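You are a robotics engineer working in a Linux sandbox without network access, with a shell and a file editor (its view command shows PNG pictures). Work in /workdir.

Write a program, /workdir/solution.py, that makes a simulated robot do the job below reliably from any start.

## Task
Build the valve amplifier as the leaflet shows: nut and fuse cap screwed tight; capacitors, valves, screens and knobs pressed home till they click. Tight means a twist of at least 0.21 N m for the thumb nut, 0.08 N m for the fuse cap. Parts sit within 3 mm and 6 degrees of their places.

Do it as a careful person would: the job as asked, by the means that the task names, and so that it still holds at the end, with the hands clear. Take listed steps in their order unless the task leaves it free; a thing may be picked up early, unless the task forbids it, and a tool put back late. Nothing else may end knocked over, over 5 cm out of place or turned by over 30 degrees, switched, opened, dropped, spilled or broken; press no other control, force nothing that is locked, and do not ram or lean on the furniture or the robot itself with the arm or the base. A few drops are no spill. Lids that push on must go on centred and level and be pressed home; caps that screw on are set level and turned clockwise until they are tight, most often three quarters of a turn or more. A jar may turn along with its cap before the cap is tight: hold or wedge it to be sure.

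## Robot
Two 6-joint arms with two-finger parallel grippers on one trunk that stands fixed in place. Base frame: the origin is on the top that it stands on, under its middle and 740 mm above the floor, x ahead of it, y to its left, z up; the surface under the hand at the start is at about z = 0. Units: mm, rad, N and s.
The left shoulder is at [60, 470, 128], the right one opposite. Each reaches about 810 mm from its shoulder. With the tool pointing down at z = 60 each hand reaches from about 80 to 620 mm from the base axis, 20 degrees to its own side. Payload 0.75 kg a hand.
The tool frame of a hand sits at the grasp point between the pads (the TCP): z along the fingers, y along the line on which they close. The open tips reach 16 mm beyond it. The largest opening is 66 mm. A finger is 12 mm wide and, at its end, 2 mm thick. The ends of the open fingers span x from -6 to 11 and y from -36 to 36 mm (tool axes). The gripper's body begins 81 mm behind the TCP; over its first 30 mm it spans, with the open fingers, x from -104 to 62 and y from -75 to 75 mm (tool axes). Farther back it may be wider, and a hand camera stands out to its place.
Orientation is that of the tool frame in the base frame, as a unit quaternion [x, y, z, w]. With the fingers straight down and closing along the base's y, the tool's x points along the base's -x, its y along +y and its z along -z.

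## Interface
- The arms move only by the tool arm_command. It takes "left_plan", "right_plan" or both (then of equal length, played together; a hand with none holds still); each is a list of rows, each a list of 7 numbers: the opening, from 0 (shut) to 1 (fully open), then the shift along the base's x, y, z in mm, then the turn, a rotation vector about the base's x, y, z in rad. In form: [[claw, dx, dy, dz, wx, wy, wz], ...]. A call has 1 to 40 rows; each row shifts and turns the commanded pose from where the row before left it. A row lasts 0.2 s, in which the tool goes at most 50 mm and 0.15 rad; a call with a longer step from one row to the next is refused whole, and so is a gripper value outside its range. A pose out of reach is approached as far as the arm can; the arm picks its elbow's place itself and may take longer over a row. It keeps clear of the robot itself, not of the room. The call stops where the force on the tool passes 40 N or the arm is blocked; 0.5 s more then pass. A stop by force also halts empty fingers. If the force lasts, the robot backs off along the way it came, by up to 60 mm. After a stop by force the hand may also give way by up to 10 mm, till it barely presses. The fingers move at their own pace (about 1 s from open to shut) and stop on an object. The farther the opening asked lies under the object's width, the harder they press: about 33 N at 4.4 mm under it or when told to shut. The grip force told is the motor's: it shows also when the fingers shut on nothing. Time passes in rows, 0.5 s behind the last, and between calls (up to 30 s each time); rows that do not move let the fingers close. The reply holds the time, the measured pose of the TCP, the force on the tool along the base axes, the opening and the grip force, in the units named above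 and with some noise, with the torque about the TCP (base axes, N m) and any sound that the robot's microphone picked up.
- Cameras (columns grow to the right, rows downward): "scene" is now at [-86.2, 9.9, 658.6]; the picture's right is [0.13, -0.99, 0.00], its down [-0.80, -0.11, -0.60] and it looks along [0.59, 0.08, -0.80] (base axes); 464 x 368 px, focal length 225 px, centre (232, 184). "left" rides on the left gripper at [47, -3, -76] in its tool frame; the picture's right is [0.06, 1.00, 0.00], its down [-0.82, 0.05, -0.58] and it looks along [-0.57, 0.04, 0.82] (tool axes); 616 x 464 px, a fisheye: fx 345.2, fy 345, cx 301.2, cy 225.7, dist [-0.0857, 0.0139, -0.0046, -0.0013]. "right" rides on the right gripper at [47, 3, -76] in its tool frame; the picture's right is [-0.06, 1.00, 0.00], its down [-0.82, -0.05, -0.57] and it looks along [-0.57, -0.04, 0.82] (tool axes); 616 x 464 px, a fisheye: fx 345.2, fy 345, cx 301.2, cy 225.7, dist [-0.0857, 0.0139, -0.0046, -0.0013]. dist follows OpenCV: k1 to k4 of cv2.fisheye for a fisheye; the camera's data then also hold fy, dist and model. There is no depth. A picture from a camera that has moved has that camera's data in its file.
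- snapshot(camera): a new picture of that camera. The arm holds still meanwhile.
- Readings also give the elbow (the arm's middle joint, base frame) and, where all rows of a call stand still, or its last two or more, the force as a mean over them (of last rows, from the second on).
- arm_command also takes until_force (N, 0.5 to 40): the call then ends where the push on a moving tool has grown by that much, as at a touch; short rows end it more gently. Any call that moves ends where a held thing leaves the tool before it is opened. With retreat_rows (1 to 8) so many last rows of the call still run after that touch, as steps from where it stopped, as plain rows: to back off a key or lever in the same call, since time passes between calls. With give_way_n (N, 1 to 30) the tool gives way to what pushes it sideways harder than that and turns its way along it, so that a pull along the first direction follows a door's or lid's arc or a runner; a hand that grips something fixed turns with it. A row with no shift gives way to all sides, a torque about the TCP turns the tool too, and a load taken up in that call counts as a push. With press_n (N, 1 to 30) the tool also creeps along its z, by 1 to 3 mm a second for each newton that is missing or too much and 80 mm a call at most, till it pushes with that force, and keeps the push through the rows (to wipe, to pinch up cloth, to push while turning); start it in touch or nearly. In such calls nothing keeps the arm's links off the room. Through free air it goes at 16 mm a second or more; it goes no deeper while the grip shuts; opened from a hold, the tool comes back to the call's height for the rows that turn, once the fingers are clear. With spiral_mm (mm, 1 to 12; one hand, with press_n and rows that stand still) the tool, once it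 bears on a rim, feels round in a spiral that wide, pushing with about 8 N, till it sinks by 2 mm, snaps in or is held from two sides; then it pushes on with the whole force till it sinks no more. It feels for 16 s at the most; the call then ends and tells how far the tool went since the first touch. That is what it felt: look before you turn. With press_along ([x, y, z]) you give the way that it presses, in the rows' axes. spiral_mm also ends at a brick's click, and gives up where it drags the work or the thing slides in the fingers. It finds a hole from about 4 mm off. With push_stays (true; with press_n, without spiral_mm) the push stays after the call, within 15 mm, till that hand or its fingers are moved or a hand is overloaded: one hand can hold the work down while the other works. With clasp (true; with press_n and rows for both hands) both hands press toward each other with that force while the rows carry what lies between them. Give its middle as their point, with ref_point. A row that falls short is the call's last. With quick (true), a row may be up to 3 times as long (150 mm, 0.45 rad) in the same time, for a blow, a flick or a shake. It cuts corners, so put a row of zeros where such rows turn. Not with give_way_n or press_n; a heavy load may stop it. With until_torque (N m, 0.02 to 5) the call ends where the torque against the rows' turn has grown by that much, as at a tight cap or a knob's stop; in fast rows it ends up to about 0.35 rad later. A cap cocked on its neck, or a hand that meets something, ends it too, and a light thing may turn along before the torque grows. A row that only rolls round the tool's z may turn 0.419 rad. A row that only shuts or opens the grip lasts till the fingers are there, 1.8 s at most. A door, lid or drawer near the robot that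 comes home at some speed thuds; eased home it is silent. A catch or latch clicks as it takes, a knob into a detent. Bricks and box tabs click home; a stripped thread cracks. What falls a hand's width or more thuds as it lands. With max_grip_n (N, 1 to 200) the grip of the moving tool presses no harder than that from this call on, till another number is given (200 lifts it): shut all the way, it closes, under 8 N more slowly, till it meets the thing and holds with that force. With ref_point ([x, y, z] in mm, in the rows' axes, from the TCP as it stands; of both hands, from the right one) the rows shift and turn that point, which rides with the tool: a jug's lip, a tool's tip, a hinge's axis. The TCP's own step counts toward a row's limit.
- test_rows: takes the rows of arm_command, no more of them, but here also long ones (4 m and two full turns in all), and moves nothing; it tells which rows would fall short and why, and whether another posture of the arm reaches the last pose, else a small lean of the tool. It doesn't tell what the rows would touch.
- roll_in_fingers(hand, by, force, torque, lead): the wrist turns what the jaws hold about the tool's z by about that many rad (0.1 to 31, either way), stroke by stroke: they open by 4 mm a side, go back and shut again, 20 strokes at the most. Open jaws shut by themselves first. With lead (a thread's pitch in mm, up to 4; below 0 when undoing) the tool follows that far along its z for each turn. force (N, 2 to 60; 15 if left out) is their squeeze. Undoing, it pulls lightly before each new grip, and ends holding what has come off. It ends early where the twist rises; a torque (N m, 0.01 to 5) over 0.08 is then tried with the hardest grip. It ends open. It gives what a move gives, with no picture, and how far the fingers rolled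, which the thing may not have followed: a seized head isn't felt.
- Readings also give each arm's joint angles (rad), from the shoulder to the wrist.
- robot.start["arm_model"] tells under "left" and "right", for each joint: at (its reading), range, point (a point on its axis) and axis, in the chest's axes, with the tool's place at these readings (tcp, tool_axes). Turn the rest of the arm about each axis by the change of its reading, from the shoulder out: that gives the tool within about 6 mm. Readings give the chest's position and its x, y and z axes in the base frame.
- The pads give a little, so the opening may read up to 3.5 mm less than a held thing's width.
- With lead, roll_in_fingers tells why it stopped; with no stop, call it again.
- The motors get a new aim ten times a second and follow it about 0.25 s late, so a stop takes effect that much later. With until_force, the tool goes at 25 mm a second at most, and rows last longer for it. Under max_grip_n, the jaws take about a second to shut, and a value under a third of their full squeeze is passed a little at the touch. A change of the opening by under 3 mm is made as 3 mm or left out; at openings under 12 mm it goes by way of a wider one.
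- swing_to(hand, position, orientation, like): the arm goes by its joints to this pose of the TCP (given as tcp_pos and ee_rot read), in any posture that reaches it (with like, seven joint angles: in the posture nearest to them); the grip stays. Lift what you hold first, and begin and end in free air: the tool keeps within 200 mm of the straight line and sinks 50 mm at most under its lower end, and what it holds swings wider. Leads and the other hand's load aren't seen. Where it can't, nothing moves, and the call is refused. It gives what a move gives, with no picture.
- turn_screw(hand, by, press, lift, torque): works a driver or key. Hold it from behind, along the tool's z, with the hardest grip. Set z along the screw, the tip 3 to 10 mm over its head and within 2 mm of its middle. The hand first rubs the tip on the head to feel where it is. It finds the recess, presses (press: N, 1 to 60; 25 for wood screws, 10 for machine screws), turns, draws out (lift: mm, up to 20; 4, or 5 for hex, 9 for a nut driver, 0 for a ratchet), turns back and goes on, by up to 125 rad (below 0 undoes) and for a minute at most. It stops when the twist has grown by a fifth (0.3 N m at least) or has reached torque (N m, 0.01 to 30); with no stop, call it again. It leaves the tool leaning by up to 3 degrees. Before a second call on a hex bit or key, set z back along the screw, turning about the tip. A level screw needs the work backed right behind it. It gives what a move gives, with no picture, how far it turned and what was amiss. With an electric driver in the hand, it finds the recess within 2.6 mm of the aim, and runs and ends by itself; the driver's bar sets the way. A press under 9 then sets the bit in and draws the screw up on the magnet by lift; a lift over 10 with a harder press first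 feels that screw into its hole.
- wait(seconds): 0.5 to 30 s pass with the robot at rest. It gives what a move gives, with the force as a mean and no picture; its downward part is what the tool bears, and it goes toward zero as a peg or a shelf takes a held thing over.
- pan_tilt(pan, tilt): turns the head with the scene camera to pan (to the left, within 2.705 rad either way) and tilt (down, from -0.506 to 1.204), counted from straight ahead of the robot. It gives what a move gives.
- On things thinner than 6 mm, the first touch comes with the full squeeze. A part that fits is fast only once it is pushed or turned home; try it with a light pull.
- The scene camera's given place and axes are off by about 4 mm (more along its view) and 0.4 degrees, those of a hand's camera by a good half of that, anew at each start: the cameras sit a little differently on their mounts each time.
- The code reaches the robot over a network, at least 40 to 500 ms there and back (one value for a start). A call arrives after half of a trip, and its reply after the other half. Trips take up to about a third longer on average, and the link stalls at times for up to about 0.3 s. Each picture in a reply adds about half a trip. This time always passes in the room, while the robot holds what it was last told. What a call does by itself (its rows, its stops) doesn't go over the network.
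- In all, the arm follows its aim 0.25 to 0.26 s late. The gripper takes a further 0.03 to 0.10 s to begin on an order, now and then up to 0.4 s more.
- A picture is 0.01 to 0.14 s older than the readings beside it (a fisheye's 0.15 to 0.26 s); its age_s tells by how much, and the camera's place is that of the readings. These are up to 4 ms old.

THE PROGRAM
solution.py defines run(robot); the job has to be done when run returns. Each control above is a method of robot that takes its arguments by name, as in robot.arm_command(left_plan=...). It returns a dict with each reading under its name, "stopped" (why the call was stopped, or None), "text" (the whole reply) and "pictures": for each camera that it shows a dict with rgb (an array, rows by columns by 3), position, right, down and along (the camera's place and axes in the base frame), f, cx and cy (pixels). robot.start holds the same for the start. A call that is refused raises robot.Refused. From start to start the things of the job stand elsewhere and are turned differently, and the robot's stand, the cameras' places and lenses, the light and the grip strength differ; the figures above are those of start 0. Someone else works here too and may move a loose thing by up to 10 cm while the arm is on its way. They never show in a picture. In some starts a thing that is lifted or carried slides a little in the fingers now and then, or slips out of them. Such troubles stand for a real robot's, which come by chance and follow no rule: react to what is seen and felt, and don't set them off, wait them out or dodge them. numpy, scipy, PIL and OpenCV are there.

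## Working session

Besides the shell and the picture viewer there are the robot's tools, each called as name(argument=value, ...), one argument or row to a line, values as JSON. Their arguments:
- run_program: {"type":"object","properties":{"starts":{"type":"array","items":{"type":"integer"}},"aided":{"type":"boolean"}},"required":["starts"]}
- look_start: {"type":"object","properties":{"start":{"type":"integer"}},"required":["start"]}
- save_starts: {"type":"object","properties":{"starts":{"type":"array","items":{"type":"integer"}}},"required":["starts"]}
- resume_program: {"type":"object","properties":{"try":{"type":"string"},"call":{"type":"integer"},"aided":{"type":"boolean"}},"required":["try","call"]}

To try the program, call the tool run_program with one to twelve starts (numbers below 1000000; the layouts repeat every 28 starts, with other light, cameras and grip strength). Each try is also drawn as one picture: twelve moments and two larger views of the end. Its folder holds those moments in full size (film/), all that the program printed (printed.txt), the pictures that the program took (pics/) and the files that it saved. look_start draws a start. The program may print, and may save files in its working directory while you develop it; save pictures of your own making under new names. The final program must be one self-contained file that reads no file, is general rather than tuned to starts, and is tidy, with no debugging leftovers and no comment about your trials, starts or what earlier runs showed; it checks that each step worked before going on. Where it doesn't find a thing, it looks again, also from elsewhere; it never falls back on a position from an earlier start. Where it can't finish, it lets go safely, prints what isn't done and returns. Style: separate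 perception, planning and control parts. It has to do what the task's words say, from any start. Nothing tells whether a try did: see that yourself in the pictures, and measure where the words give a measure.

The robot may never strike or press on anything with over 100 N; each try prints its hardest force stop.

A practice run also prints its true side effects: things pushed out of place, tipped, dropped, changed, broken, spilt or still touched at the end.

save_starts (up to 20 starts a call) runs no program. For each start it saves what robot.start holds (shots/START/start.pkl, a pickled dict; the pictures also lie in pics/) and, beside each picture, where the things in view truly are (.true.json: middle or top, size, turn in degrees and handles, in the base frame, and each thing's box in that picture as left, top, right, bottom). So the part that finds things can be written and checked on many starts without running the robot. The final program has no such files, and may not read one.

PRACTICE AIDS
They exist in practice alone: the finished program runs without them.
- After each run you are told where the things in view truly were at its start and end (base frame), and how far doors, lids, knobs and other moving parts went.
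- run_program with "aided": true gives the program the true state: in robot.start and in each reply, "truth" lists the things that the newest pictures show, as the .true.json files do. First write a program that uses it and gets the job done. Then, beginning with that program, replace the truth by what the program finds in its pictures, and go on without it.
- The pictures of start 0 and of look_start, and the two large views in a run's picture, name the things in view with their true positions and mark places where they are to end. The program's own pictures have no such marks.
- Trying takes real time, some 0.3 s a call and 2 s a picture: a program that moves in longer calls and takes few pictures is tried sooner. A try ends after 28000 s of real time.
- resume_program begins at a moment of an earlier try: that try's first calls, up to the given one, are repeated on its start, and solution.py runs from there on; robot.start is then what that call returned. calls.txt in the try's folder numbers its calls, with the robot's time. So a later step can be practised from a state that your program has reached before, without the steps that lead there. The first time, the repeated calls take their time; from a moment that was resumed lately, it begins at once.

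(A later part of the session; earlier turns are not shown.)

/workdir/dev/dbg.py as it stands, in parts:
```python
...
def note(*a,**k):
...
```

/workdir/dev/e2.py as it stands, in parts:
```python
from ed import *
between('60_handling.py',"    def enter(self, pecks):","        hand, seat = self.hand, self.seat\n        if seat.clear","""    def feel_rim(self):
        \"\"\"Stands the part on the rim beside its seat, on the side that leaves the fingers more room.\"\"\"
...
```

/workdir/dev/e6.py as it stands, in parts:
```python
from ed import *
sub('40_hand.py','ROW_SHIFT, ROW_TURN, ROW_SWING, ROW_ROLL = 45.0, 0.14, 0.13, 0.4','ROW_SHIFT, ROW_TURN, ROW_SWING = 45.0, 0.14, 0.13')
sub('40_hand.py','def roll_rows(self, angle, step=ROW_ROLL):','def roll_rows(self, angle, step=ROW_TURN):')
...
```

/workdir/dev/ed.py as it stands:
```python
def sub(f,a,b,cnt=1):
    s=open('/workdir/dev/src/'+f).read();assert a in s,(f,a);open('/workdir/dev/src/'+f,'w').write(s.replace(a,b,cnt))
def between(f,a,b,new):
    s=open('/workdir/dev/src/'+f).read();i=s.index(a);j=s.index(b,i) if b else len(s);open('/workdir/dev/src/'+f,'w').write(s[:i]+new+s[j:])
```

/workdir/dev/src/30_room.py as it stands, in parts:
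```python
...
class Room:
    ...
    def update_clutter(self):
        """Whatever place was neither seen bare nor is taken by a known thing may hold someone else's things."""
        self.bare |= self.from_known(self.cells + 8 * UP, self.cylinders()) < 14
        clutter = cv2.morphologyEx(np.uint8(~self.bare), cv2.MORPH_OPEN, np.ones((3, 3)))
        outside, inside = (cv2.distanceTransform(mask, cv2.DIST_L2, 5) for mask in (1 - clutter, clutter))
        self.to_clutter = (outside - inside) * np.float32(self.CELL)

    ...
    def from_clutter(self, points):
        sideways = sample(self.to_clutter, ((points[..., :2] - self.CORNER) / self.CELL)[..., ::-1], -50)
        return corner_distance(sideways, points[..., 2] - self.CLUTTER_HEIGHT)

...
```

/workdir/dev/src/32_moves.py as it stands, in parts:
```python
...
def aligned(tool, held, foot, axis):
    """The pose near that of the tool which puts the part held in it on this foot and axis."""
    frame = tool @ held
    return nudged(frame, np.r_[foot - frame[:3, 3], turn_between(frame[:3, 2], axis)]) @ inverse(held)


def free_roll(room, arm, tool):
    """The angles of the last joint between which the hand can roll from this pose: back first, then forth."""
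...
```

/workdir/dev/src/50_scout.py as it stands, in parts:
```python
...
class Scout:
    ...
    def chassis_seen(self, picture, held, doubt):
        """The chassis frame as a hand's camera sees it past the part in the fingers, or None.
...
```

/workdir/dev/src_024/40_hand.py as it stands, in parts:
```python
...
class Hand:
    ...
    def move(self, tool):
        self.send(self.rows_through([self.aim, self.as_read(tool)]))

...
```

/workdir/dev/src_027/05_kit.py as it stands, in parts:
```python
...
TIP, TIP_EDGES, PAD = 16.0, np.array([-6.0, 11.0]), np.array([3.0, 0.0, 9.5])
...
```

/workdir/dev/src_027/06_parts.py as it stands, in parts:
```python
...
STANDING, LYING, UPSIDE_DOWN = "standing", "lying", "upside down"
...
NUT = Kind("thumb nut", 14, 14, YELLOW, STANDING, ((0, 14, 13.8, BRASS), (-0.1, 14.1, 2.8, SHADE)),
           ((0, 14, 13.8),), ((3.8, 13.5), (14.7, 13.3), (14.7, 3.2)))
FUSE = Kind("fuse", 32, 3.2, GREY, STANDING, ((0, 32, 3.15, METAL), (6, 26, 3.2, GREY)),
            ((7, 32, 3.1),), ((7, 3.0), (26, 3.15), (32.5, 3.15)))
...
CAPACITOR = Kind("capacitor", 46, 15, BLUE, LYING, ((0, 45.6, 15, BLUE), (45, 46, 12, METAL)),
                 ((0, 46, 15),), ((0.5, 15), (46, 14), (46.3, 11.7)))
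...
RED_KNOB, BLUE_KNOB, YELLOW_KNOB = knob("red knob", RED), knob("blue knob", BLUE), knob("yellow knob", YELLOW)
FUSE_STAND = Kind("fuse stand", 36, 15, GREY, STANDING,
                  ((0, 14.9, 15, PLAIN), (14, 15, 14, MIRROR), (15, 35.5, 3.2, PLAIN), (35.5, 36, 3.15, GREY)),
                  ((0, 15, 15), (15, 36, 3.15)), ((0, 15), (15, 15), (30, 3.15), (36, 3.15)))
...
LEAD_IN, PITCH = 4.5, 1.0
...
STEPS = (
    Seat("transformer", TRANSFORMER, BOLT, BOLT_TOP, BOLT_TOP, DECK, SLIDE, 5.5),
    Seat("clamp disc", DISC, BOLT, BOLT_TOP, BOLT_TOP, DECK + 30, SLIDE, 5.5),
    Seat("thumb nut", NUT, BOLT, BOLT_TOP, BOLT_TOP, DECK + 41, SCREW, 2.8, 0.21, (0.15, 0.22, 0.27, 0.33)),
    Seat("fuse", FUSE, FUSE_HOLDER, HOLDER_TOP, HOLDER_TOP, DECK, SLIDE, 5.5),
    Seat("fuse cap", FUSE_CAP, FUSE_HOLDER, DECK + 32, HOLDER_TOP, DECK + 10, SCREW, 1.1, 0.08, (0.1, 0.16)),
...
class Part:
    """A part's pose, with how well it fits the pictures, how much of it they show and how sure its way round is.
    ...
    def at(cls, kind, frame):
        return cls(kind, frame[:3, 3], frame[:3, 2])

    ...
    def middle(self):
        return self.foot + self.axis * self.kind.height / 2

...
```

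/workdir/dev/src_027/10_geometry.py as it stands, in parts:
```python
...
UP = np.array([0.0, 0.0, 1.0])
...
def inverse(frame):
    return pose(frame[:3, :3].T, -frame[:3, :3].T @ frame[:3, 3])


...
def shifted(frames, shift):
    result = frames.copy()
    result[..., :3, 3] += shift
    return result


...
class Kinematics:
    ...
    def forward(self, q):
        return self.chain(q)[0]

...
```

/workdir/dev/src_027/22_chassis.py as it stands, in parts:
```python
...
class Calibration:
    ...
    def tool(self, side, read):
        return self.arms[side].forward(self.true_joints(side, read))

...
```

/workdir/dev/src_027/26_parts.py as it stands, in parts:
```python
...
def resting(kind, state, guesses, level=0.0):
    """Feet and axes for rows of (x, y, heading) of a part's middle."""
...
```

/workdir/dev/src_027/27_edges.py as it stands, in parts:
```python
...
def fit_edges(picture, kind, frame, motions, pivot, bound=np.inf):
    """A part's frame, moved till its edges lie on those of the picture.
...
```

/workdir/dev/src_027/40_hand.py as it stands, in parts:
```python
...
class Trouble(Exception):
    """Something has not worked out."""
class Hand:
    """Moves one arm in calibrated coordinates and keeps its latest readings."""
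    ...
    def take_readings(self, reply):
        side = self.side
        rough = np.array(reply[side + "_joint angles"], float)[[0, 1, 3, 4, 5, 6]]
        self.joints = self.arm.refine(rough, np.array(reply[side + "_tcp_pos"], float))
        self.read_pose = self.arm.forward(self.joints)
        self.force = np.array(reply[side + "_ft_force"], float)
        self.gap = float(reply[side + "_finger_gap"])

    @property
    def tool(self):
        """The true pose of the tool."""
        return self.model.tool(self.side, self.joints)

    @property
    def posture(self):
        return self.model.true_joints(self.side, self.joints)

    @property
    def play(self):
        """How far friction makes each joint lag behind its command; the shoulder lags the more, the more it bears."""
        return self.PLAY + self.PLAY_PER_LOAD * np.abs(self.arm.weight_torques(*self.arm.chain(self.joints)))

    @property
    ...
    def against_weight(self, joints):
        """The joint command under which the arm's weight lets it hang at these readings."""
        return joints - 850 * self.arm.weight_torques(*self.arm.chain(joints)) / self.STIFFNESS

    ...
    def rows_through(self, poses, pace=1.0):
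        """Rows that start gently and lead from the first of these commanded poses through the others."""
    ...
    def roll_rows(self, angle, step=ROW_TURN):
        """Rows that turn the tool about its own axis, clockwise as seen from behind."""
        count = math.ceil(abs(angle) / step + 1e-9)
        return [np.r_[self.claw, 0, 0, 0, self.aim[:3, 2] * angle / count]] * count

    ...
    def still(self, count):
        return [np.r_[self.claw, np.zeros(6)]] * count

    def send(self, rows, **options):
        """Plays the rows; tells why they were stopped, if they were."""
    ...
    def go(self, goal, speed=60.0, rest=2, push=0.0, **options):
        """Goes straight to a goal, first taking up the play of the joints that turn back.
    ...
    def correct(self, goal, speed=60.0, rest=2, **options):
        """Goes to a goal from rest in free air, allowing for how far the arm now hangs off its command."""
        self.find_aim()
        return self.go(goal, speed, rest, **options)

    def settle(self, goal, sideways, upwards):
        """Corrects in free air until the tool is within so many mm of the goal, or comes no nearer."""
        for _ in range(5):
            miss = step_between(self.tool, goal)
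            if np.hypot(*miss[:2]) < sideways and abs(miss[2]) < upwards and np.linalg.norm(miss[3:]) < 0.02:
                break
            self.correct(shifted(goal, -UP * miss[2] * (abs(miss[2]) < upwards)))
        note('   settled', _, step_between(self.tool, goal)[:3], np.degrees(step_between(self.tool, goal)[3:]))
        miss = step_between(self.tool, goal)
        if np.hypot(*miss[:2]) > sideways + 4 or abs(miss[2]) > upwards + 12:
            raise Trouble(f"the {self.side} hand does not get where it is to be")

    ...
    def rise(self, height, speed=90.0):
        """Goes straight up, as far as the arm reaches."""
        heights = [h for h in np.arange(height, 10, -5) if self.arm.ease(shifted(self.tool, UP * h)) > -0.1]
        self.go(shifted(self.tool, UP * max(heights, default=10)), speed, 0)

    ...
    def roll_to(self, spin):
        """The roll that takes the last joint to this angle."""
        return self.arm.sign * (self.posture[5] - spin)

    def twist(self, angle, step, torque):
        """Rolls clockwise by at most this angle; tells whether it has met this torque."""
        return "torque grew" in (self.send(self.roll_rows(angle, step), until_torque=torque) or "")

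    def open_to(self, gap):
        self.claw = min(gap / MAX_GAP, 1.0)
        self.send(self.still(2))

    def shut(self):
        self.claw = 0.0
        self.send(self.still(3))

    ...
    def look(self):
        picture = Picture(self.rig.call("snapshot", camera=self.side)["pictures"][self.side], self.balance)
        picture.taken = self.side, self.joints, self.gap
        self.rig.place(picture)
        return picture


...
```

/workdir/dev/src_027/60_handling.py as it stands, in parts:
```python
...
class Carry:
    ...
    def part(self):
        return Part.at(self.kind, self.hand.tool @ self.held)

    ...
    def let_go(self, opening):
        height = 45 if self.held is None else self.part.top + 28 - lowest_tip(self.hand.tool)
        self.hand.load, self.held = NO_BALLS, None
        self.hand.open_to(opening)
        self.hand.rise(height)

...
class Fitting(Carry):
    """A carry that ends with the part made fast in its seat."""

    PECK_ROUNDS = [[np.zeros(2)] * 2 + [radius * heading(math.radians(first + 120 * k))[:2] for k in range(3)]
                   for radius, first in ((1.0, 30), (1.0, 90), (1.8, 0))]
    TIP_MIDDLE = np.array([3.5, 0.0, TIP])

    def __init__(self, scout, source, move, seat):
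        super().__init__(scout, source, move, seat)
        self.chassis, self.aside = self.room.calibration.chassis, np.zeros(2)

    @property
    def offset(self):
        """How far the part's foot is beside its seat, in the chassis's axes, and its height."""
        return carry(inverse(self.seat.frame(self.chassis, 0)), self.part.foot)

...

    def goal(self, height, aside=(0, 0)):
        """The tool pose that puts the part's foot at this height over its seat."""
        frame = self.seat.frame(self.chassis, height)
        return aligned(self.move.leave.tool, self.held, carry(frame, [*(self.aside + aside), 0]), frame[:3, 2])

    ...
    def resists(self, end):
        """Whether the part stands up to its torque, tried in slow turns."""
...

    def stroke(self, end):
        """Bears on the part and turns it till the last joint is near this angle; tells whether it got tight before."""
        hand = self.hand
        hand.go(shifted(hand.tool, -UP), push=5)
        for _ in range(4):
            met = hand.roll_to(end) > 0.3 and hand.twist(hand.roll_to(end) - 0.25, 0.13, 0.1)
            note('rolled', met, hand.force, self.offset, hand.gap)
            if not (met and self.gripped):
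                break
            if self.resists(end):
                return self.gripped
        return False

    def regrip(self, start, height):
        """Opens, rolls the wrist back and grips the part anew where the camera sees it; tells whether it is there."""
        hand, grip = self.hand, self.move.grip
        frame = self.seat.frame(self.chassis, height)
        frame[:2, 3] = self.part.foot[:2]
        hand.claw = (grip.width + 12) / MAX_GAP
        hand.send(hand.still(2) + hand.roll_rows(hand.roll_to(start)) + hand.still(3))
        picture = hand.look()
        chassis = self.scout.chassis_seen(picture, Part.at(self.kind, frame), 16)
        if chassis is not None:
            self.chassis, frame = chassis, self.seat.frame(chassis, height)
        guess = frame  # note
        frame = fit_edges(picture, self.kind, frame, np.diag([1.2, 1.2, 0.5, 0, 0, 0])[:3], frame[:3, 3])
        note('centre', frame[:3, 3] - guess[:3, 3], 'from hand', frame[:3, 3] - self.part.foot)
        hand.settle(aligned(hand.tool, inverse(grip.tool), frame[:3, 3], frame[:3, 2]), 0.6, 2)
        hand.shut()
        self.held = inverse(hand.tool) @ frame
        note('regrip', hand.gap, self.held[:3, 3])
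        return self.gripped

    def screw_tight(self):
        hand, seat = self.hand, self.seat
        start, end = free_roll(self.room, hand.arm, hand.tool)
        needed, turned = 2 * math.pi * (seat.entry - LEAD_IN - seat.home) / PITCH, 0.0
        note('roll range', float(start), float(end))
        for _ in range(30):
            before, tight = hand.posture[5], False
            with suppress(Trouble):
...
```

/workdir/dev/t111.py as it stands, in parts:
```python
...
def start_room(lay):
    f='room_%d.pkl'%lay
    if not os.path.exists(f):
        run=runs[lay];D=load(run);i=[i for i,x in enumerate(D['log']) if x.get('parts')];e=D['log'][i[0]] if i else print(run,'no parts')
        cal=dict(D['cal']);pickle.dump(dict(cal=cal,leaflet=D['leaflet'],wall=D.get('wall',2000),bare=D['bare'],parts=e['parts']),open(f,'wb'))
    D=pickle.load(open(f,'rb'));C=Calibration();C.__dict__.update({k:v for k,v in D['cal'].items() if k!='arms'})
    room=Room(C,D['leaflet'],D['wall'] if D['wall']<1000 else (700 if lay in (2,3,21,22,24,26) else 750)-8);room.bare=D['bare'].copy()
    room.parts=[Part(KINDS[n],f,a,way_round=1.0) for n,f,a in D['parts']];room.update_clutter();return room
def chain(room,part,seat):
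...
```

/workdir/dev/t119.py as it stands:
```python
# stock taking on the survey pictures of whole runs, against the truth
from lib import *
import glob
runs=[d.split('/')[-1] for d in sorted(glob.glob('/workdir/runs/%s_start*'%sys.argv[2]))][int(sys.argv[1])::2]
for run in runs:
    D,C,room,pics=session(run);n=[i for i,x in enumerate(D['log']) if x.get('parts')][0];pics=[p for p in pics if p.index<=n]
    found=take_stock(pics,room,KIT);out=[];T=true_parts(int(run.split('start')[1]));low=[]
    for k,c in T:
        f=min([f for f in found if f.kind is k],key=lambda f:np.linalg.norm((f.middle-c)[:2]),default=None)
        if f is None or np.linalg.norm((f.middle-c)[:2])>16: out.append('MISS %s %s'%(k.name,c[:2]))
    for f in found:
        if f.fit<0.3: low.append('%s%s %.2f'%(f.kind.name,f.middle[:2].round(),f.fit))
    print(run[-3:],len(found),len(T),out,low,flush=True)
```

```bash
cd /workdir/dev; rm -f e_tmp.py; diff -r src_027 src; sed -i "s/room.bare=D\['bare'\].copy()/room.bare|=D['bare']/" t111.py; export OMP_NUM_THREADS=1; (timeout 560 python3 t119.py 0 '026' > o0.txt 2>&1 &) ; timeout 560 python3 t119.py 1 '026' > o1.txt 2>&1; sleep 5; cat o0.txt o1.txt
```

```text
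diff -r src_027/30_room.py src/30_room.py
38a39
>     TABLE_FRONT, TABLE_BACK = -35.0, 720.0
45c46
<         self.bare = np.zeros(self.cells.shape[:2], bool)
---
>         self.bare = self.cells[..., 0] < self.TABLE_FRONT
112,113c113,114
<         return (off_robot(points) & (np.abs(points[..., 0] - 360) < 360) & (self.from_furniture(points) > 0)
<                 & (np.abs(carry(inverse(self.leaflet), points)[..., 1]) < 570))
---
>         return (off_robot(points) & (points[..., 0] > self.TABLE_FRONT + 5) & (points[..., 0] < self.TABLE_BACK)
>                 & (self.from_furniture(points) > 0) & (np.abs(carry(inverse(self.leaflet), points)[..., 1]) < 570))
diff -r src_027/32_moves.py src/32_moves.py
145c145
<         """Poses of the part at free places of the table that lie near its way."""
---
>         """Poses of the part at free places of the table that lie near its way, and rather not near the edge."""
147c147,149
<         spots = spots[self.room.in_work_area(spots)]
---
>         from_edge = spots[:, 0] - self.room.TABLE_FRONT
>         usable = self.room.in_work_area(spots) & (from_edge > 50)
>         spots, exposed = spots[usable], np.maximum(145 - from_edge[usable], 0)
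154c156
<         extras = 0.004 * detour[order] + 0.1 * np.maximum(50 - free[order], 0)
---
>         extras = 0.004 * detour[order] + 0.1 * np.maximum(50 - free[order], 0) + 0.08 * exposed[order]
diff -r src_027/50_scout.py src/50_scout.py
27c27
<                 spots = spots[room.in_work_area(spots) & (np.abs(spots[:, 0] - 350) < 320)]
---
>                 spots = spots[room.in_work_area(spots) & (spots[:, 0] < 670)]
87c87
<         unseen, pictures = np.ones(len(self.spots), bool), []
---
>         unseen, pictures = self.spots[:, 0] > 30, []
392 19 15 [] []
397 19 15 [] []
401 19 15 [] []
403 19 15 [] []
407 19 15 [] ['valve screen[ 594. -168.] 0.17']
418 19 15 [] []
396 19 15 [] []
398 19 15 [] []
402 19 15 [] []
404 19 15 [] []
414 19 15 [] []
419 19 15 [] []
```

```bash
cd /workdir/dev; export OMP_NUM_THREADS=1; cat > t125.py <<'EOF'
# parts near the table's front edge
from t111 import *
room0=start_room(1)
def one(lay,kind,xy,state=STANDING,head=0.0):
    room=start_room(lay);seat=[s for s in STEPS if s.kind is kind][0]
    for s in STEPS:
        if s is seat: break
        c=[p for p in room.parts if p.kind is (FUSE_STAND if s.kind is FUSE else s.kind)]
        if c: room.parts.remove(c[0])
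        room.filled.append(s)
    old=[p for p in room.parts if p.kind is kind][0];room.parts.remove(old)
    f,a=resting(kind,state,np.array([[*xy,head]]));part=Part(kind,f[0],a[0],way_round=1.0);room.parts.append(part);room.update_clutter()
    print(lay,kind.name,xy,'clutter %.0f'%room.from_clutter(part.middle[None])[0],chain(room,part,seat),flush=True)
one(1,NUT,(-10,145))
for xy in ((-20,120),(-20,-200),(10,100),(0,280),(20,-90)):
    one(1,NUT,xy);one(14,RED_KNOB,xy);one(7,CAPACITOR,xy)
EOF
time python3 t125.py
```

```text
1 thumb nut (-10, 145) clutter 460 (np.float64(0.2005415563500739), 'l0')
1 thumb nut (-20, 120) clutter 485 (np.float64(0.8761929984637956), 'l0')
14 red knob (-20, 120) clutter 27 (np.float64(8.52765595218645), 'l-20')
7 capacitor (-20, 120) clutter 490 (np.float64(1.0521040137805702), 'l0')
1 thumb nut (-20, -200) clutter 356 (np.float64(20.111960373048106), 'r20 l0')
14 red knob (-20, -200) clutter 271 (np.float64(7.614583293645806), 'r-20')
7 capacitor (-20, -200) clutter 356 (np.float64(0.031279086234853204), 'r0')
1 thumb nut (10, 100) clutter 505 (np.float64(9.836216584164367), 'l0')
14 red knob (10, 100) clutter 27 (np.float64(9.02092222770096), 'l-20')
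7 capacitor (10, 100) clutter 510 (np.float64(4.180695043749298), 'l10')
1 thumb nut (0, 280) clutter 325 (np.float64(0.14401558900229286), 'l0')
14 red knob (0, 280) clutter 176 (np.float64(0.11288814928104643), 'l0')
7 capacitor (0, 280) clutter 330 (np.float64(0.31389196906116357), 'l0')
1 thumb nut (20, -90) clutter 433 (np.float64(20.963747205512256), 'r20 l0')
14 red knob (20, -90) clutter 169 (np.float64(10.134953136317618), 'r-20')
7 capacitor (20, -90) clutter 430 (np.float64(4.4581438123384745), 'r10')
real	0m8.338s
user	0m6.649s
sys	0m1.682s
```

```bash
cd /workdir/dev; export OMP_NUM_THREADS=1; (timeout 570 python3 t111.py 0 1 > o0.txt 2>&1 &) ; timeout 570 python3 t111.py 1 1 > o1.txt 2>&1; sleep 3; cat o0.txt o1.txt
```

```text
0 20s 35 
2 16s 33 
4 19s 35 V4 61:l-142 l43 l0 | V5 29:l-61(e0.01) r0
8 20s 35 
10 19s 34 screen V2 29:l50(e0.02) l0
12 16s 33 
14 17s 34 screen V2 34:l-61(b6) l0 | screen V4 31:l50(e0.01) l0
16 18s 34 V3 32:r-61(b7) l0
18 16s 32 
20 15s 33 
22 20s 37 screen V2 44:l-61(b7) l0
24 17s 34 
26 18s 35 screen V2 47:l36(e-0.01)(b8) l0 | V5 25:r50(e0.03) r0
1 14s 31 
3 15s 32 
5 16s 32 
7 19s 35 V1 30:r-55(e0.01) l0
9 15s 31 fuse 15:r35 | V3 46:l-61(b7) l0
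11 18s 33 V2 44:l-61(b7) l0
13 18s 34 screen V2 26:l50(e0.03) l0 | screen V3 32:r50(e0.03) l0
15 20s 36 screen V3 57:r-116 r-48 l0
17 18s 34 V3 29:r-61(b7) l0
19 17s 34 C1 27:l-61(e0.04) l0 | V1 25:r50(e0.04) l0
21 17s 33 
23 13s 31 
25 15s 34 C2 26:l43(e0.04) l0
27 18s 36 
```

```bash
cd /workdir/dev; export OMP_NUM_THREADS=1; head -30 t121.py t122.py t124.py; python3 t121.py 026 2>&1 | tail -40; python3 t124.py 026 2>&1 | tail -40; grep -n "NUT\b\|FUSE_CAP\|DISC" src/06_parts.py src/05_kit.py
```

```text
==> t121.py <==
import glob,re,sys,numpy as np
np.set_printoptions(precision=1,suppress=True,linewidth=170)
R=[]
for f in sorted(glob.glob('/workdir/runs/%s_start*/notes.txt'%sys.argv[1])):
    L=open(f).read().split('\n');step=''
    for i,l in enumerate(L):
        if '=====' in l: step=l.split('===== ')[1]
        m=re.search(r'regrip ([\d.]+) \[(.*?)\]',l)
        if m:
            s=[re.search(r'settled (\d) \[(.*?)\]',x) for x in L[i-3:i]];s=[x for x in s if x][-1]
            c=[re.search(r'centre.*?\[(.*?)\] from hand \[(.*?)\]',x) for x in L[i-5:i]];c=[x for x in c if x][-1]
            r=[re.search(r'rolled (\w+) \[(.*?)\] \[(.*?)\] ([\d.]+)',x) for x in L[i:i+4]];r=[x for x in r if x]
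            R.append((step,f.split('/')[-2],float(m[1]),np.array(m[2].split(),float),int(s[1]),np.array(s[2].split(),float),np.array(c[1].split(),float),np.array(c[2].split(),float),r[0].groups() if r else None))
for step in ('thumb nut','fuse cap'):
    S=[r for r in R if r[0]==step];H=np.array([r[3] for r in S]);E=np.array([r[5] for r in S])
    print(step,len(S),'rounds',np.bincount([r[4] for r in S]))
    for n,A in (('held',H),('settle',E),('centre',np.array([r[6] for r in S])),('from hand',np.array([r[7] for r in S])),('gap',np.array([r[2] for r in S])[:,None])): print(' ',n,*np.percentile(A,[0,2,16,50,84,98,100],axis=0))
    for r in sorted(S,key=lambda r:-r[3][2])[:7]+sorted(S,key=lambda r:-abs(r[3][0]))[:5]: print('   ',*r[1:])

==> t122.py <==
# the misses after each correction of the regrips' settles
from lib import *
import glob,re
out=[]
for f in sorted(glob.glob('/workdir/runs/%s_start*/notes.txt'%sys.argv[1])):
    L=open(f).read().split('\n');step='';D=pickle.load(open(f.replace('notes.txt','log.pkl'),'rb'));G=D['log']
    for i,l in enumerate(L):
        if '=====' in l: step=l.split('===== ')[1]
        if re.search(r'regrip ([\d.]+)',l):
            s=[re.search(r'\[(\d+) .*settled (\d) \[(.*?)\]',x) for x in L[i-3:i]];s=[x for x in s if x][-1]
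            c=[re.search(r'\[(\d+) .*centre',x) for x in L[i-5:i]];c=[x for x in c if x][-1]
            a,b=int(c[1]),int(s[1]);side=G[a-1]['side']
            if b==a: continue
            T=[G[k]['tool'][side] for k in range(a,b)];goal=T[-1][:3,3]+np.array(s[3].split(),float)
            out.append(dict(run=f.split('/')[-2],step=step,side=side,a=a,miss=np.array([t[:3,3]-goal for t in [G[a-1]['tool'][side]]+T]),q=np.array([np.array(G[k]['o'][side+'_joint angles'])[[0,1,3,4,5,6]] for k in [a-2,*range(a,b)]]),F=np.array([G[k]['o'][side+'_ft_force'] for k in [a-2,*range(a,b)]]),rows=[G[k]['args'][side+'_plan'] for k in range(a,b)],pos=np.array([G[k]['o'][side+'_tcp_pos'] for k in [a-2,*range(a,b)]])))
pickle.dump(out,open('settles.pkl','wb'))
np.set_printoptions(precision=1,suppress=True,linewidth=190)
for o in sorted(out,key=lambda o:-np.linalg.norm(o['miss'][-1]))[:10]+out[::40]:
    print(o['run'][-3:],o['step'][-3:],o['side'][0],*o['miss'])
    print('        cmd',*[r[:,1:4].sum(0) for r in o['rows']])

==> t124.py <==
import glob,re,sys,numpy as np,collections
np.set_printoptions(precision=1,suppress=True,linewidth=170)
A=collections.defaultdict(list)
for f in sorted(glob.glob('/workdir/runs/%s_start*/notes.txt'%sys.argv[1])):
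    L=open(f).read().split('\n');step='';at=None
    for i,l in enumerate(L):
        if '=====' in l: step=l.split('===== ')[1]
        m=re.search(r'\] at (\w+) \[(.*?)\]',l)
        if m: at=np.array(m[2].split(),float)
        m=re.search(r'taken \[(.*?)\]',l)
        if m:
            A['at all'].append(np.r_[np.hypot(*at[:2]),at[2]])
            if step in('thumb nut','fuse cap'): A['taken '+step].append(np.array(m[1].split(),float))
        m=re.search(r'slow ([\d.]+) by ([\d.]+) \[(.*?)\] \[(.*?)\] ([\d.]+)',l)
        if m: o=np.array(m[4].split(),float);A['slow '+step].append([np.hypot(*o[:2]),o[2],float(m[5])])
        m=re.search(r'rolled (\w+) \[(.*?)\] \[(.*?)\] ([\d.]+)',l)
        if m: o=np.array(m[3].split(),float);F=np.array(m[2].split(),float);A['rolled '+step].append([np.hypot(*o[:2]),np.hypot(*F[:2]),float(m[4])])
for k,v in A.items(): print(k,len(v),*np.percentile(v,[0,2,16,50,84,98,100],axis=0))
thumb nut 88 rounds [ 0  7  6 13 62]
  held [-2.6 -0.6 14.9] [-2.4 -0.4 16.3] [-0.8 -0.2 18.7] [ 0.  -0.1 20. ] [ 0.8  0.1 21.4] [ 1.5  0.3 23.2] [ 2.2  0.3 23.7]
  settle [-2.  -1.3 -4.2] [-1.5 -1.  -3.6] [-0.5 -0.5 -1.8] [ 0.1  0.1 -0.6] [0.5 0.6 0.9] [1.4 1.2 2.6] [1.8 1.9 4.5]
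  centre [-0.6 -1.3 -0.4] [-0.4 -1.2 -0.4] [-0.3 -0.9 -0.2] [-0.1 -0.6 -0.1] [ 0.1 -0.3  0. ] [ 0.2 -0.2  0.1] [ 0.2 -0.1  0.1]
  from hand [-1.3 -6.4  1.4] [-0.9 -5.1  2.8] [ 0.4 -3.9  5.5] [ 2.6 -2.4  8. ] [ 3.7 -1.2 10.3] [ 4.9  0.1 14.8] [ 5.5  1.5 15.2]
  gap [26.] [26.1] [26.2] [26.6] [26.9] [27.] [27.1]
    026_start397 26.2 [-1.8  0.1 23.7] 4 [-1.3  0.6 -4.1] [ 0.  -1.  -0.1] [ 3.2 -0.6  6.9] ('False', '-3.7  2.3  6.4', ' 1.  -0.3 84. ', '26.20')
    026_start414 26.4 [-2.5 -0.2 23.7] 4 [-2.   0.4 -4.2] [-0.1 -0.9  0. ] [ 2.4 -4.6  8.5] ('False', '-3.1  6.2  5.2', ' 0.1 -0.5 82.5', '26.10')
    026_start397 27.0 [ 0.9 -0.1 23. ] 4 [ 0.9 -1.3 -3.4] [-0.2 -1.1 -0. ] [ 2.6 -1.3  8. ] ('False', '-2.6  3.4  7.4', ' 1.2 -0.3 82.9', '27.00')
    026_start392 26.7 [-2.3 -0.  22.6] 4 [-1.3  0.9 -3. ] [ 0.2 -0.9 -0.2] [ 3.9 -2.   8. ] ('True', '-1.6  0.7 -0.2', ' 0.8  0.4 79.2', '26.10')
    026_start419 26.0 [ 0.2 -0.4 22.4] 4 [ 0.9  0.1 -2.8] [ 0.1 -0.5 -0. ] [5.5 0.1 9.3] ('True', '-4.1  3.7 -0.1', ' 0.7 -0.3 81.1', '26.00')
    026_start392 26.4 [-1.4 -0.  22. ] 4 [ 0.2  0.5 -2.5] [-0.  -0.7 -0.1] [ 2.4 -3.9  9.4] ('False', '-1.5  2.1  5.9', ' 0.7  0.1 85.7', '26.40')
    026_start402 26.8 [-0.3 -0.3 22. ] 4 [-0.9 -0.7 -2.4] [ 0.2 -0.2 -0. ] [ 0.9 -3.3  6.5] ('False', '-0.2  1.9  8. ', ' 0.3  0.1 84.1', '26.60')
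    026_start418 26.2 [-2.6 -0.2 18.8] 4 [-1.   1.9  0.9] [-0.1 -0.8 -0.1] [ 3.2 -4.5  6.5] ('False', '-2.2  4.   9. ', ' 0.2  0.  83.1', '26.20')
    026_start414 26.4 [-2.5 -0.2 23.7] 4 [-2.   0.4 -4.2] [-0.1 -0.9  0. ] [ 2.4 -4.6  8.5] ('False', '-3.1  6.2  5.2', ' 0.1 -0.5 82.5', '26.10')
    026_start392 26.7 [-2.3 -0.  22.6] 4 [-1.3  0.9 -3. ] [ 0.2 -0.9 -0.2] [ 3.9 -2.   8. ] ('True', '-1.6  0.7 -0.2', ' 0.8  0.4 79.2', '26.10')
    026_start397 26.6 [-2.3 -0.2 19.4] 4 [-1.5  0.9  0.4] [-0.1 -1.1 -0.3] [ 4.5 -1.3  9.7] ('False', '0.7 0.7 2. ', ' 1.5 -0.1 81.2', '26.20')
    026_start397 26.2 [ 2.2 -0.2 17.3] 4 [ 1.5 -1.1  2.1] [-0.2 -0.9 -0.1] [ 3.4 -3.4  6.3] ('False', ' 4.4 -5.5 10.2', ' 1.  -0.2 81.7', '26.20')
fuse cap 48 rounds [ 0  2 10  9 27]
  held [-2.4 -0.5 19.1] [-2.1 -0.4 19.3] [-1.  -0.2 23.6] [-0.1 -0.1 25.3] [ 1.2  0.2 27. ] [ 1.8  0.3 29.4] [ 2.1  0.4 30. ]
  settle [-1.6 -1.6 -4.5] [-1.5 -1.4 -3.7] [-0.5 -0.5 -1.8] [-0.1  0.1 -0.3] [0.5 0.6 1.2] [0.9 1.5 5.7] [1.2 1.6 5.9]
  centre [-0.8 -0.9  0.1] [-0.7 -0.7  0.1] [-0.4 -0.2  0.3] [-0.2  0.1  0.5] [0.  0.4 1. ] [0.2 0.7 1.6] [0.2 0.9 2.1]
  from hand [-4.8 -6.   3.7] [-0.3 -6.   5.5] [ 1.  -3.3  6.3] [1.9 2.8 9.5] [ 3.9  4.5 12.6] [ 5.4  5.7 17.6] [ 6.6  5.8 20.6]
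  gap [21.2] [21.2] [21.3] [21.6] [21.8] [21.9] [21.9]
    026_start392 21.9 [-1.8  0.2 30. ] 2 [ 0.5 -0.2  0. ] [-0.2  0.2  0.4] [0.7 3.5 9.2] ('True', '-2.5 -2.3  0.2', '-1.3  0.2 49.5', '21.30')
    026_start397 21.3 [-2.4 -0.5 29.4] 4 [-1.5 -1.6 -4.5] [-0.4 -0.2  0.6] [ 2.6  1.4 17.2] ('False', '-9.  -9.1  4.4', ' 1.4  0.  51. ', '21.30')
    026_start396 21.3 [-1.   0.1 28.7] 4 [-0.3 -0.5 -3.7] [-0.2  0.3  0.3] [1.8 0.9 6.2] ('True', '-0.5 -0.2  0.9', '-0.1 -0.3 50.6', '21.30')
    026_start392 21.3 [ 1.6 -0.2 28.2] 4 [ 0.7  1.4 -3.3] [-0.3  0.3  0.8] [ 2.   5.1 10.3] ('False', '-2.  -1.9  3.2', '-0.4  0.  51.2', '21.30')
    026_start398 21.8 [-0.8 -0.2 27.4] 1 [ 0.1 -0.2 -0.2] [-0.  -0.1  0.3] [0.8 3.1 5.6] ('True', '-0.3 -0.6 -0.7', '-0.2  0.5 50.1', '21.80')
    026_start407 21.9 [-0.4 -0.1 27.3] 4 [-1.1  0.5 -2.6] [0.1 0.2 1.1] [ 1.7  1.8 12.1] ('False', '-5.9 -7.1  7.4', ' 0.1  0.2 50.3', '21.60')
    026_start398 21.3 [ 1.3 -0.2 27.1] 4 [-0.   0.4 -1.6] [-0.3 -0.1  0.8] [ 2.3  2.8 11. ] ('False', '-6.2 -7.7  5.1', ' 0.5  0.3 51.8', '21.30')
    026_start397 21.3 [-2.4 -0.5 29.4] 4 [-1.5 -1.6 -4.5] [-0.4 -0.2  0.6] [ 2.6  1.4 17.2] ('False', '-9.  -9.1  4.4', ' 1.4  0.  51. ', '21.30')
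    026_start396 21.3 [-2.1 -0.1 24.8] 4 [-1.6 -0.9  0.3] [-0.7  0.3  0.8] [ 0.9  1.4 10.5] ('False', '1.2 1.2 8.4', ' 0.4 -0.2 52.4', '21.30')
    026_start403 21.7 [ 2.1 -0.2 26.6] 4 [ 0.3 -0.3 -1.6] [-0.3  0.1  1. ] [ 2.5  5.3 14.1] ('False', '-2.2 -1.9  4.9', ' 0.   0.  52.4', '21.50')
    026_start392 21.9 [-1.8  0.2 30. ] 2 [ 0.5 -0.2  0. ] [-0.2  0.2  0.4] [0.7 3.5 9.2] ('True', '-2.5 -2.3  0.2', '-1.3  0.2 49.5', '21.30')
    026_start396 21.8 [ 1.8 -0.2 19.3] 4 [0.3 1.5 5.7] [-0.2  0.4  0.9] [0.  3.2 8.4] ('False', '1.4 1.2 3.7', '-0.1 -0.2 51.6', '21.80')
at all 428 [ 0.  -2.9] [ 0.1 -1.4] [ 0.4 -0.6] [0.7 0.2] [1.2 1.1] [1.7 2.3] [6.8 5.9]
taken thumb nut 22 [-5.5 -5.5 16.1] [-5.  -5.2 16.2] [-1.6 -1.2 17.2] [-0.6  0.1 18.6] [ 0.4  1.2 19.6] [ 6.1  3.  21.5] [ 9.2  3.9 22.4]
rolled thumb nut 103 [ 0.1  0.1 26. ] [ 0.1  0.3 26. ] [ 0.3  1.  26.2] [ 0.6  2.8 26.4] [ 0.9  5.4 26.8] [ 1.4  7.8 27. ] [ 2.7  8.7 27.1]
slow thumb nut 45 [ 0.2 80.3 26. ] [ 0.3 80.3 26. ] [ 0.4 80.8 26. ] [ 0.7 81.  26.2] [ 0.9 81.2 26.8] [ 1.3 81.3 27. ] [ 1.4 81.3 27. ]
taken fuse cap 20 [-8.2 -1.  22.9] [-8.  -0.9 23.1] [-3.9 -0.6 23.5] [-0.4 -0.1 24.3] [ 0.4  0.9 25.4] [ 5.6  1.8 26.7] [ 8.3  1.8 27.3]
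rolled fuse cap 60 [ 0.   0.4 21.1] [ 0.   0.4 21.2] [ 0.3  1.2 21.3] [ 0.6  2.9 21.4] [ 1.1  8.4 21.8] [ 1.5 13.7 21.9] [ 1.8 13.9 21.9]
slow fuse cap 24 [ 0.1 49.1 21.2] [ 0.1 49.1 21.2] [ 0.5 49.6 21.2] [ 0.7 49.9 21.3] [ 1.4 50.4 21.5] [ 1.8 50.7 21.8] [ 1.9 50.7 21.8]
src/06_parts.py:51:DISC = Kind("clamp disc", 11, 24, GREY, STANDING, ((0, 3, 24, METAL), (3, 11, 10.8, METAL), (-0.1, 11.1, 3.1, SHADE)),
src/06_parts.py:53:NUT = Kind("thumb nut", 14, 14, YELLOW, STANDING, ((0, 14, 13.8, BRASS), (-0.1, 14.1, 2.8, SHADE)),
src/06_parts.py:57:FUSE_CAP = Kind("fuse cap", 27, 11, SMOKY, STANDING, ((0, 27, 11, DARK), (26, 27.1, 7.3, GREY)),
src/06_parts.py:73:TUBES, EITHER_WAY_UP = (CAPACITOR, SCREEN), (TRANSFORMER, NUT, FUSE)
src/06_parts.py:74:KIT = {TRANSFORMER: 1, DISC: 1, NUT: 1, FUSE_STAND: 1, FUSE_CAP: 1, CAPACITOR: 2, GREEN_VALVE: 3, SCREEN: 3,
src/06_parts.py:108:    Seat("clamp disc", DISC, BOLT, BOLT_TOP, BOLT_TOP, DECK + 30, SLIDE, 5.5),
src/06_parts.py:109:    Seat("thumb nut", NUT, BOLT, BOLT_TOP, BOLT_TOP, DECK + 41, SCREW, 2.8, 0.21, (0.15, 0.22, 0.27, 0.33)),
src/06_parts.py:111:    Seat("fuse cap", FUSE_CAP, FUSE_HOLDER, DECK + 32, HOLDER_TOP, DECK + 10, SCREW, 1.1, 0.08, (0.1, 0.16)),
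src/06_parts.py:181:        pieces = kind.pieces if kind in (DISC, FUSE_STAND) else [(0, kind.height, kind.radius, PLAIN)]
```

```bash
cd /workdir/dev; cat > e_tmp.py <<'EOF'
from ed import *
sub('40_hand.py','''    def settle(self, goal, sideways, upwards):
''','''    def relax(self):
        """Takes the command back to where the arm stands, so that it stays there when it lets go of something fixed."""
        self.send(self.rows_through([self.aim, self.arm.forward(self.against_weight(self.joints))]) + self.still(2))
        self.strain = np.zeros(6)

    def settle(self, goal, sideways, upwards):
''')
sub('60_handling.py','''    def goal(self, height, aside=(0, 0)):
''','''    @property
    def centred(self):
        """Whether the fingers hold the part by its full width and have not strayed from its seat."""
        return -3 < self.hand.gap - self.move.grip.width < 1 and np.hypot(*self.offset[:2]) < 4.5

    def goal(self, height, aside=(0, 0)):
''')
sub('60_handling.py','''    TIP_MIDDLE = np.array([3.5, 0.0, TIP])
''','''    TIP_MIDDLE, DEEPER = np.array([3.5, 0.0, TIP]), np.array([0.4, 0.0, -3.0])
''')
between('60_handling.py','''    def stroke(self, end):''',None,'''    def stroke(self, end):
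        """Bears on the part and turns it till the last joint is near this angle; tells whether it got tight before."""
        hand = self.hand
        hand.go(shifted(hand.tool, -UP), push=5)
        for _ in range(4):
            met = self.centred and hand.roll_to(end) > 0.3 and hand.twist(hand.roll_to(end) - 0.25, 0.13, 0.1)
            note('rolled', bool(met), hand.force, self.offset, hand.gap)
            if not (met and self.centred):
                break
            if self.resists(end):
                return self.centred
        return False

    def seen_on_thread(self, height):
        """The frame of the part that sits at about this height on its thread, as the hand's camera sees it."""
        picture, frame = self.hand.look(), self.seat.frame(self.chassis, height)
        chassis = self.scout.chassis_seen(picture, Part.at(self.kind, frame), 16)
        if chassis is not None:
            self.chassis, frame = chassis, self.seat.frame(chassis, height)
        elif np.hypot(*self.offset[:2]) < 4.5:
            frame[:2, 3] = self.part.foot[:2]
        seen = fit_edges(picture, self.kind, frame, np.diag([1.2, 1.2, 0.5, 0, 0, 0])[:3], frame[:3, 3])
        note('centre', seen[:3, 3] - frame[:3, 3], 'from hand', seen[:3, 3] - self.part.foot)
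        return seen

    def regrip(self, start, height):
        """Opens, rolls the wrist back and grips the part anew, a little deeper; tells whether it is in the fingers.

        Fingers that have strayed from the part's middle are lifted clear of it before they roll.
        """
        hand, grip = self.hand, self.move.grip
        lift = 0 if self.centred else self.kind.height + 12
        note('lift', lift)
        hand.relax()
        hand.open_to(grip.width + 12)
        if lift:
            hand.rise(lift, 40.0)
        hand.send(hand.roll_rows(hand.roll_to(start)) + hand.still(3))
        frame = self.seen_on_thread(height)
        stance = aligned(hand.tool, shifted(inverse(grip.tool), self.DEEPER), frame[:3, 3], frame[:3, 2])
        with suppress(Trouble):
            if lift:
                hand.settle(shifted(stance, UP * lift), 1.8, 4)
                hand.correct(stance, 30, until_force=20)
            hand.settle(stance, 1.2, 2.5)
            hand.settle(stance, 2, 3.5)
            hand.shut()
        self.held = inverse(hand.tool) @ frame
        note('regrip', hand.gap, self.held[:3, 3])
        return self.gripped

    def screw_tight(self):
        hand, seat = self.hand, self.seat
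        start, end = free_roll(self.room, hand.arm, hand.tool)
        needed, turned = 2 * math.pi * (seat.entry - LEAD_IN - seat.home) / PITCH, 0.0
        note('roll range', float(start), float(end))
        for _ in range(30):
            before, tight = hand.posture[5], False
            with suppress(Trouble):
                tight = self.stroke(end)
            turned += abs(hand.posture[5] - before)
            note('turned', float(turned), bool(tight))
            if tight and (turned > 0.7 * needed or self.offset[2] < seat.home + 1.2):
                note('TIGHT', float(turned))
                hand.relax()
                return self.let_go(self.move.leave.opening)
            if turned > 2 * needed:
                break
            height = seat.home + max(needed - turned, 0) * PITCH / (2 * math.pi)
            if not any(self.regrip(start, height) for _ in range(3)):
                self.in_seat = False
                raise Trouble(f"the {self.kind.name} has come off its thread")
        raise Trouble(f"the {self.kind.name} does not get tight")
''')
EOF
python3 e_tmp.py; rm e_tmp.py; cat dbg.py | head -120; cat build.py; cat src/05_kit.py
```

```text
import pickle, time, traceback, random, resource
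FUSE_SHARE,DROP_SHARE,DROPS=0.3,0.5,2
LOG=[];_call=Rig.call;_look=Hand.look;_build=Builder.build;STATE={};RIG=[]
QUIET=('_tcp_pos','_ee_rot','_ft_force','_moment','_finger_gap','_grasp_force','_joint angles','_elbow','chest ','head pan','joints allow','mean force','stops so far')
def VARIANT(name,options):
    v=random.SystemRandom().choice(options);note('variant',name,v);return v
def save():
    rig=RIG[0];room=rig.room
    pickle.dump(dict(log=LOG,cal=rig.calibration.__dict__|{'arms':None},leaflet=room.leaflet if room else None,wall=room.wall if room else 2000,bare=room.bare if room else None),open('log.pkl','wb'))
def note(*a,**k):
    STATE.update(k)
    if a[0]=='=====': STATE['step']=a[1];save()
    if a[0]=='picture':
        if a[1]: LOG[-1]['tag']=a[1]+' '+STATE.get('step','')
        return
    if a[0] in('look','track'): LOG[-1]['tag']=a[0]+' '+STATE.get('step','')
    t=[e['o']['t'] for e in LOG[-5:] if 't' in e['o']]
    open('notes.txt','a').write('[%d %.0fs] '%(len(LOG),t[-1] if t else 0)+' '.join(str(x) if not isinstance(x,float) else '%.2f'%x for x in a).replace('array','')+'\n')
    if a[0] in('GIVEN UP','CRASH'): print(*a)
def call(self,control,**a):
    r=_call(self,control,**a)
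    if r.get('t',0)>4200: raise RuntimeError('too long')
    a={k:np.array(v,np.float32) if 'plan' in k else v for k,v in a.items()}
    extra=' | '.join(l for l in r['text'].split('\n') if l.strip() and not any(k in l for k in QUIET) and not l.startswith('t:') and not l.startswith('truth'))
    LOG.append(dict(kind=control,args=a,o={k:v for k,v in r.items() if k not in('pictures','text','truth') and 'chest' not in k and 'elbow' not in k},tool={h:x.tool for h,x in self.hands.items()},text=extra if control!='snapshot' else '',tag='',chassis=self.calibration.chassis if self.calibration.chassis_places else None,state=dict(STATE)))
    if control!='snapshot' and (extra or r['stopped']): note('   ',(extra or r['stopped'])[:150])
    if control=='snapshot':
        LOG[-1]['data']={k:v for k,v in r['pictures'][a['camera']].items() if k!='rgb'}
        if 'truth' in r: LOG[-1]['truth']=[(t['name'],t['centre'],t.get('tilt'),t.get('foot_top_z')) for t in r['truth']]
        if self.room: LOG[-1].update(parts=[(p.kind.name,p.foot,p.axis) for p in self.room.parts],filled=[s.name for s in self.room.filled])
    return r
def look(self):
    p=_look(self);LOG[-1].update(place=p.place,side=self.side,gap=self.gap,joints=self.joints,mount=self.model.mount(self.side),balance=self.balance);return p
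def build(self):
    RIG.append(self.rig)
    try: _build(self)
    except Exception: print(traceback.format_exc());note('CRASH')
    note('END','cpu',time.process_time(),'MB',resource.getrusage(resource.RUSAGE_SELF).ru_maxrss//1024);save()
Rig.call=call;Hand.look=look;Builder.build=build
np.set_printoptions(precision=1,suppress=True,linewidth=170)
# ---- exercises of the recovery paths, for practice only
RND=random.SystemRandom();TEST=dict(fuse=RND.random()<FUSE_SHARE,drops=sorted(RND.sample(range(6,27),DROPS)) if RND.random()<DROP_SHARE else [],takes=0,armed=None)
_fill=Builder.fill_one;_insert=Fitting.insert;_take=Carry.take;_send=Hand.send
def fill_one(self,seats):
    try: return _fill(self,seats)
    except Trouble as t:
        note('GIVEN UP',seats[0].name,t);return seats[0]
def insert(self):
    if self.kind is FUSE and TEST['fuse']:
        TEST['fuse']=False;self.hover();note('EXERCISE fuse');raise Trouble('exercise')
    _insert(self)
def take(self):
    TEST['takes']+=1;TEST['armed']=None;_take(self)
    if TEST['takes'] in TEST['drops']: TEST['armed']=(RND.choice([0,RND.random()]),self.move.grip.width)
def send(self,rows,**o):
    if TEST['armed']:
        (share,width),TEST['armed']=TEST['armed'],None;n=int(share*len(rows)*.8)
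        if n: _send(self,rows[:n],**o)
        note('EXERCISE drop',self.tool[:3,3]);self.open_to(width+7);self.shut();raise Trouble('exercise: slipped')
    return _send(self,rows,**o)
Builder.fill_one=fill_one;Fitting.insert=insert;Carry.take=take;Hand.send=send
import sys,glob,re
def source(upto=99):
    return ''.join(open(f).read() for f in sorted(glob.glob('/workdir/dev/src/*.py')) if int(f.split('/')[-1][:2])<=upto)
if __name__=='__main__':
    s=source()
    if '--final' in sys.argv: s=re.sub(r'(?m)^( *note\(.*|.*# note)\n','',s)
    else:
        for extra in sys.argv[1:]: s+='\n\n'+open('/workdir/dev/'+extra).read()
    compile(s,'solution.py','exec');open('/workdir/solution.py','w').write(s)


# =====================================================================================================
# The kit and the robot (mm). The chassis frame has x from V1 to V6, y towards the back, z up from the table.
# =====================================================================================================

DECK = 40.0
DECK_HALF = (160.0, 100.0)
RIM_TOP = 49.0
BOLT, BOLT_TOP, PAD_RADIUS = (-108.0, 60.0), 92.0, 30.5
FUSE_HOLDER, HOLDER_TOP = (117.8, 61.8), 58.0
VALVE_RINGS = {"V1": (-134.0, -6.0, 12.0, 14.9), "V2": (-80.0, -6.0, 9.4, 12.0), "V3": (-28.0, -6.0, 9.4, 12.0),
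               "V4": (24.0, -6.0, 9.4, 12.0), "V5": (79.0, -6.0, 13.9, 16.9), "V6": (135.0, -6.0, 13.9, 16.9)}
CLIP_RINGS = {"C1": (-20.0, 62.0, 16.5), "C2": (45.0, 62.0, 16.5)}
DIALS, DIAL_RADIUS, SHAFT_TOP = {"GAIN": (-70.0, -66.0), "TONE": (0.0, -66.0), "LEVEL": (70.0, -66.0)}, 17.0, 52.0
LEAFLET_SIZE, LEAFLET_LEAN = (420.0, 300.0), math.radians(30)

SIDES = ("left", "right")
ROBOT_POSTS = [(0, 0, 59, 52), (0, 0, 45, 105), (-8, 0, 28, 700), (60, 470, 105, 25), (60, -470, 105, 25),
               (60, 470, 98, 215), (60, -470, 98, 215)]    # x, y, radius, top
MAX_GAP = 66.0
TIP, TIP_EDGES, PAD = 16.0, np.array([-6.0, 11.0]), np.array([3.0, 0.0, 9.5])
CAMERA_MOUNTS = {"left": ((-28.10, -26.45, 83.60), (47.0, -2.8, -75.75)),
                 "right": ((-26.88, -28.53, 90.17), (47.0, 2.8, -75.75))}
```

```bash
cd /workdir/dev; cat > e_tmp.py <<'EOF'
from ed import *
sub('60_handling.py','''        elif np.hypot(*self.offset[:2]) < 4.5:
            frame[:2, 3] = self.part.foot[:2]
''','')
EOF
python3 e_tmp.py; rm e_tmp.py; cat > dbg_screw.py <<'EOF'
# ---- only the first steps, with a poor regrip forced now and then
STEPS[:]=STEPS[:5]
RND=random.SystemRandom();TEST=dict(n=0,at=[RND.randint(1,7),RND.randint(9,12)] if RND.random()<0.6 else [],armed=False)
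_regrip=Fitting.regrip;_shut=Hand.shut
def regrip(self,start,height):
    TEST['n']+=1;TEST['armed']=TEST['n'] in TEST['at']
    try: return _regrip(self,start,height)
    finally: TEST['armed']=False
def shut(self):
    if TEST['armed']:
        x,z=RND.choice([-1,1])*RND.uniform(4,8),RND.uniform(5,12);note('EXERCISE astray',x,z)
        self.correct(shifted(self.tool,self.tool[:3,0]*x+UP*z))
    _shut(self)
Fitting.regrip=regrip;Hand.shut=shut
EOF
tail -5 dbg_plain.py; python3 build.py dbg_plain.py; time OMP_NUM_THREADS=1 timeout 570 python3 mock.py 009_start22 2>&1 | tail -15
```

```text
    try: _build(self)
    except Exception: print(traceback.format_exc());note('CRASH')
    note('END','cpu',time.process_time(),'MB',resource.getrusage(resource.RUSAGE_SELF).ru_maxrss//1024);save()
Rig.call=call;Hand.look=look;Builder.build=build
np.set_printoptions(precision=1,suppress=True,linewidth=170)
GIVEN UP the thumb nut does not get tight
Stopped, since the thumb nut does not get tight. Not done: thumb nut, fuse, fuse cap, C1, C2, V2, V3, V4, screen V2, screen V3, screen V4, V1, V5, V6, GAIN, TONE, LEVEL.
t 752.200000000007
real	0m15.887s
user	0m14.780s
sys	0m1.098s
```

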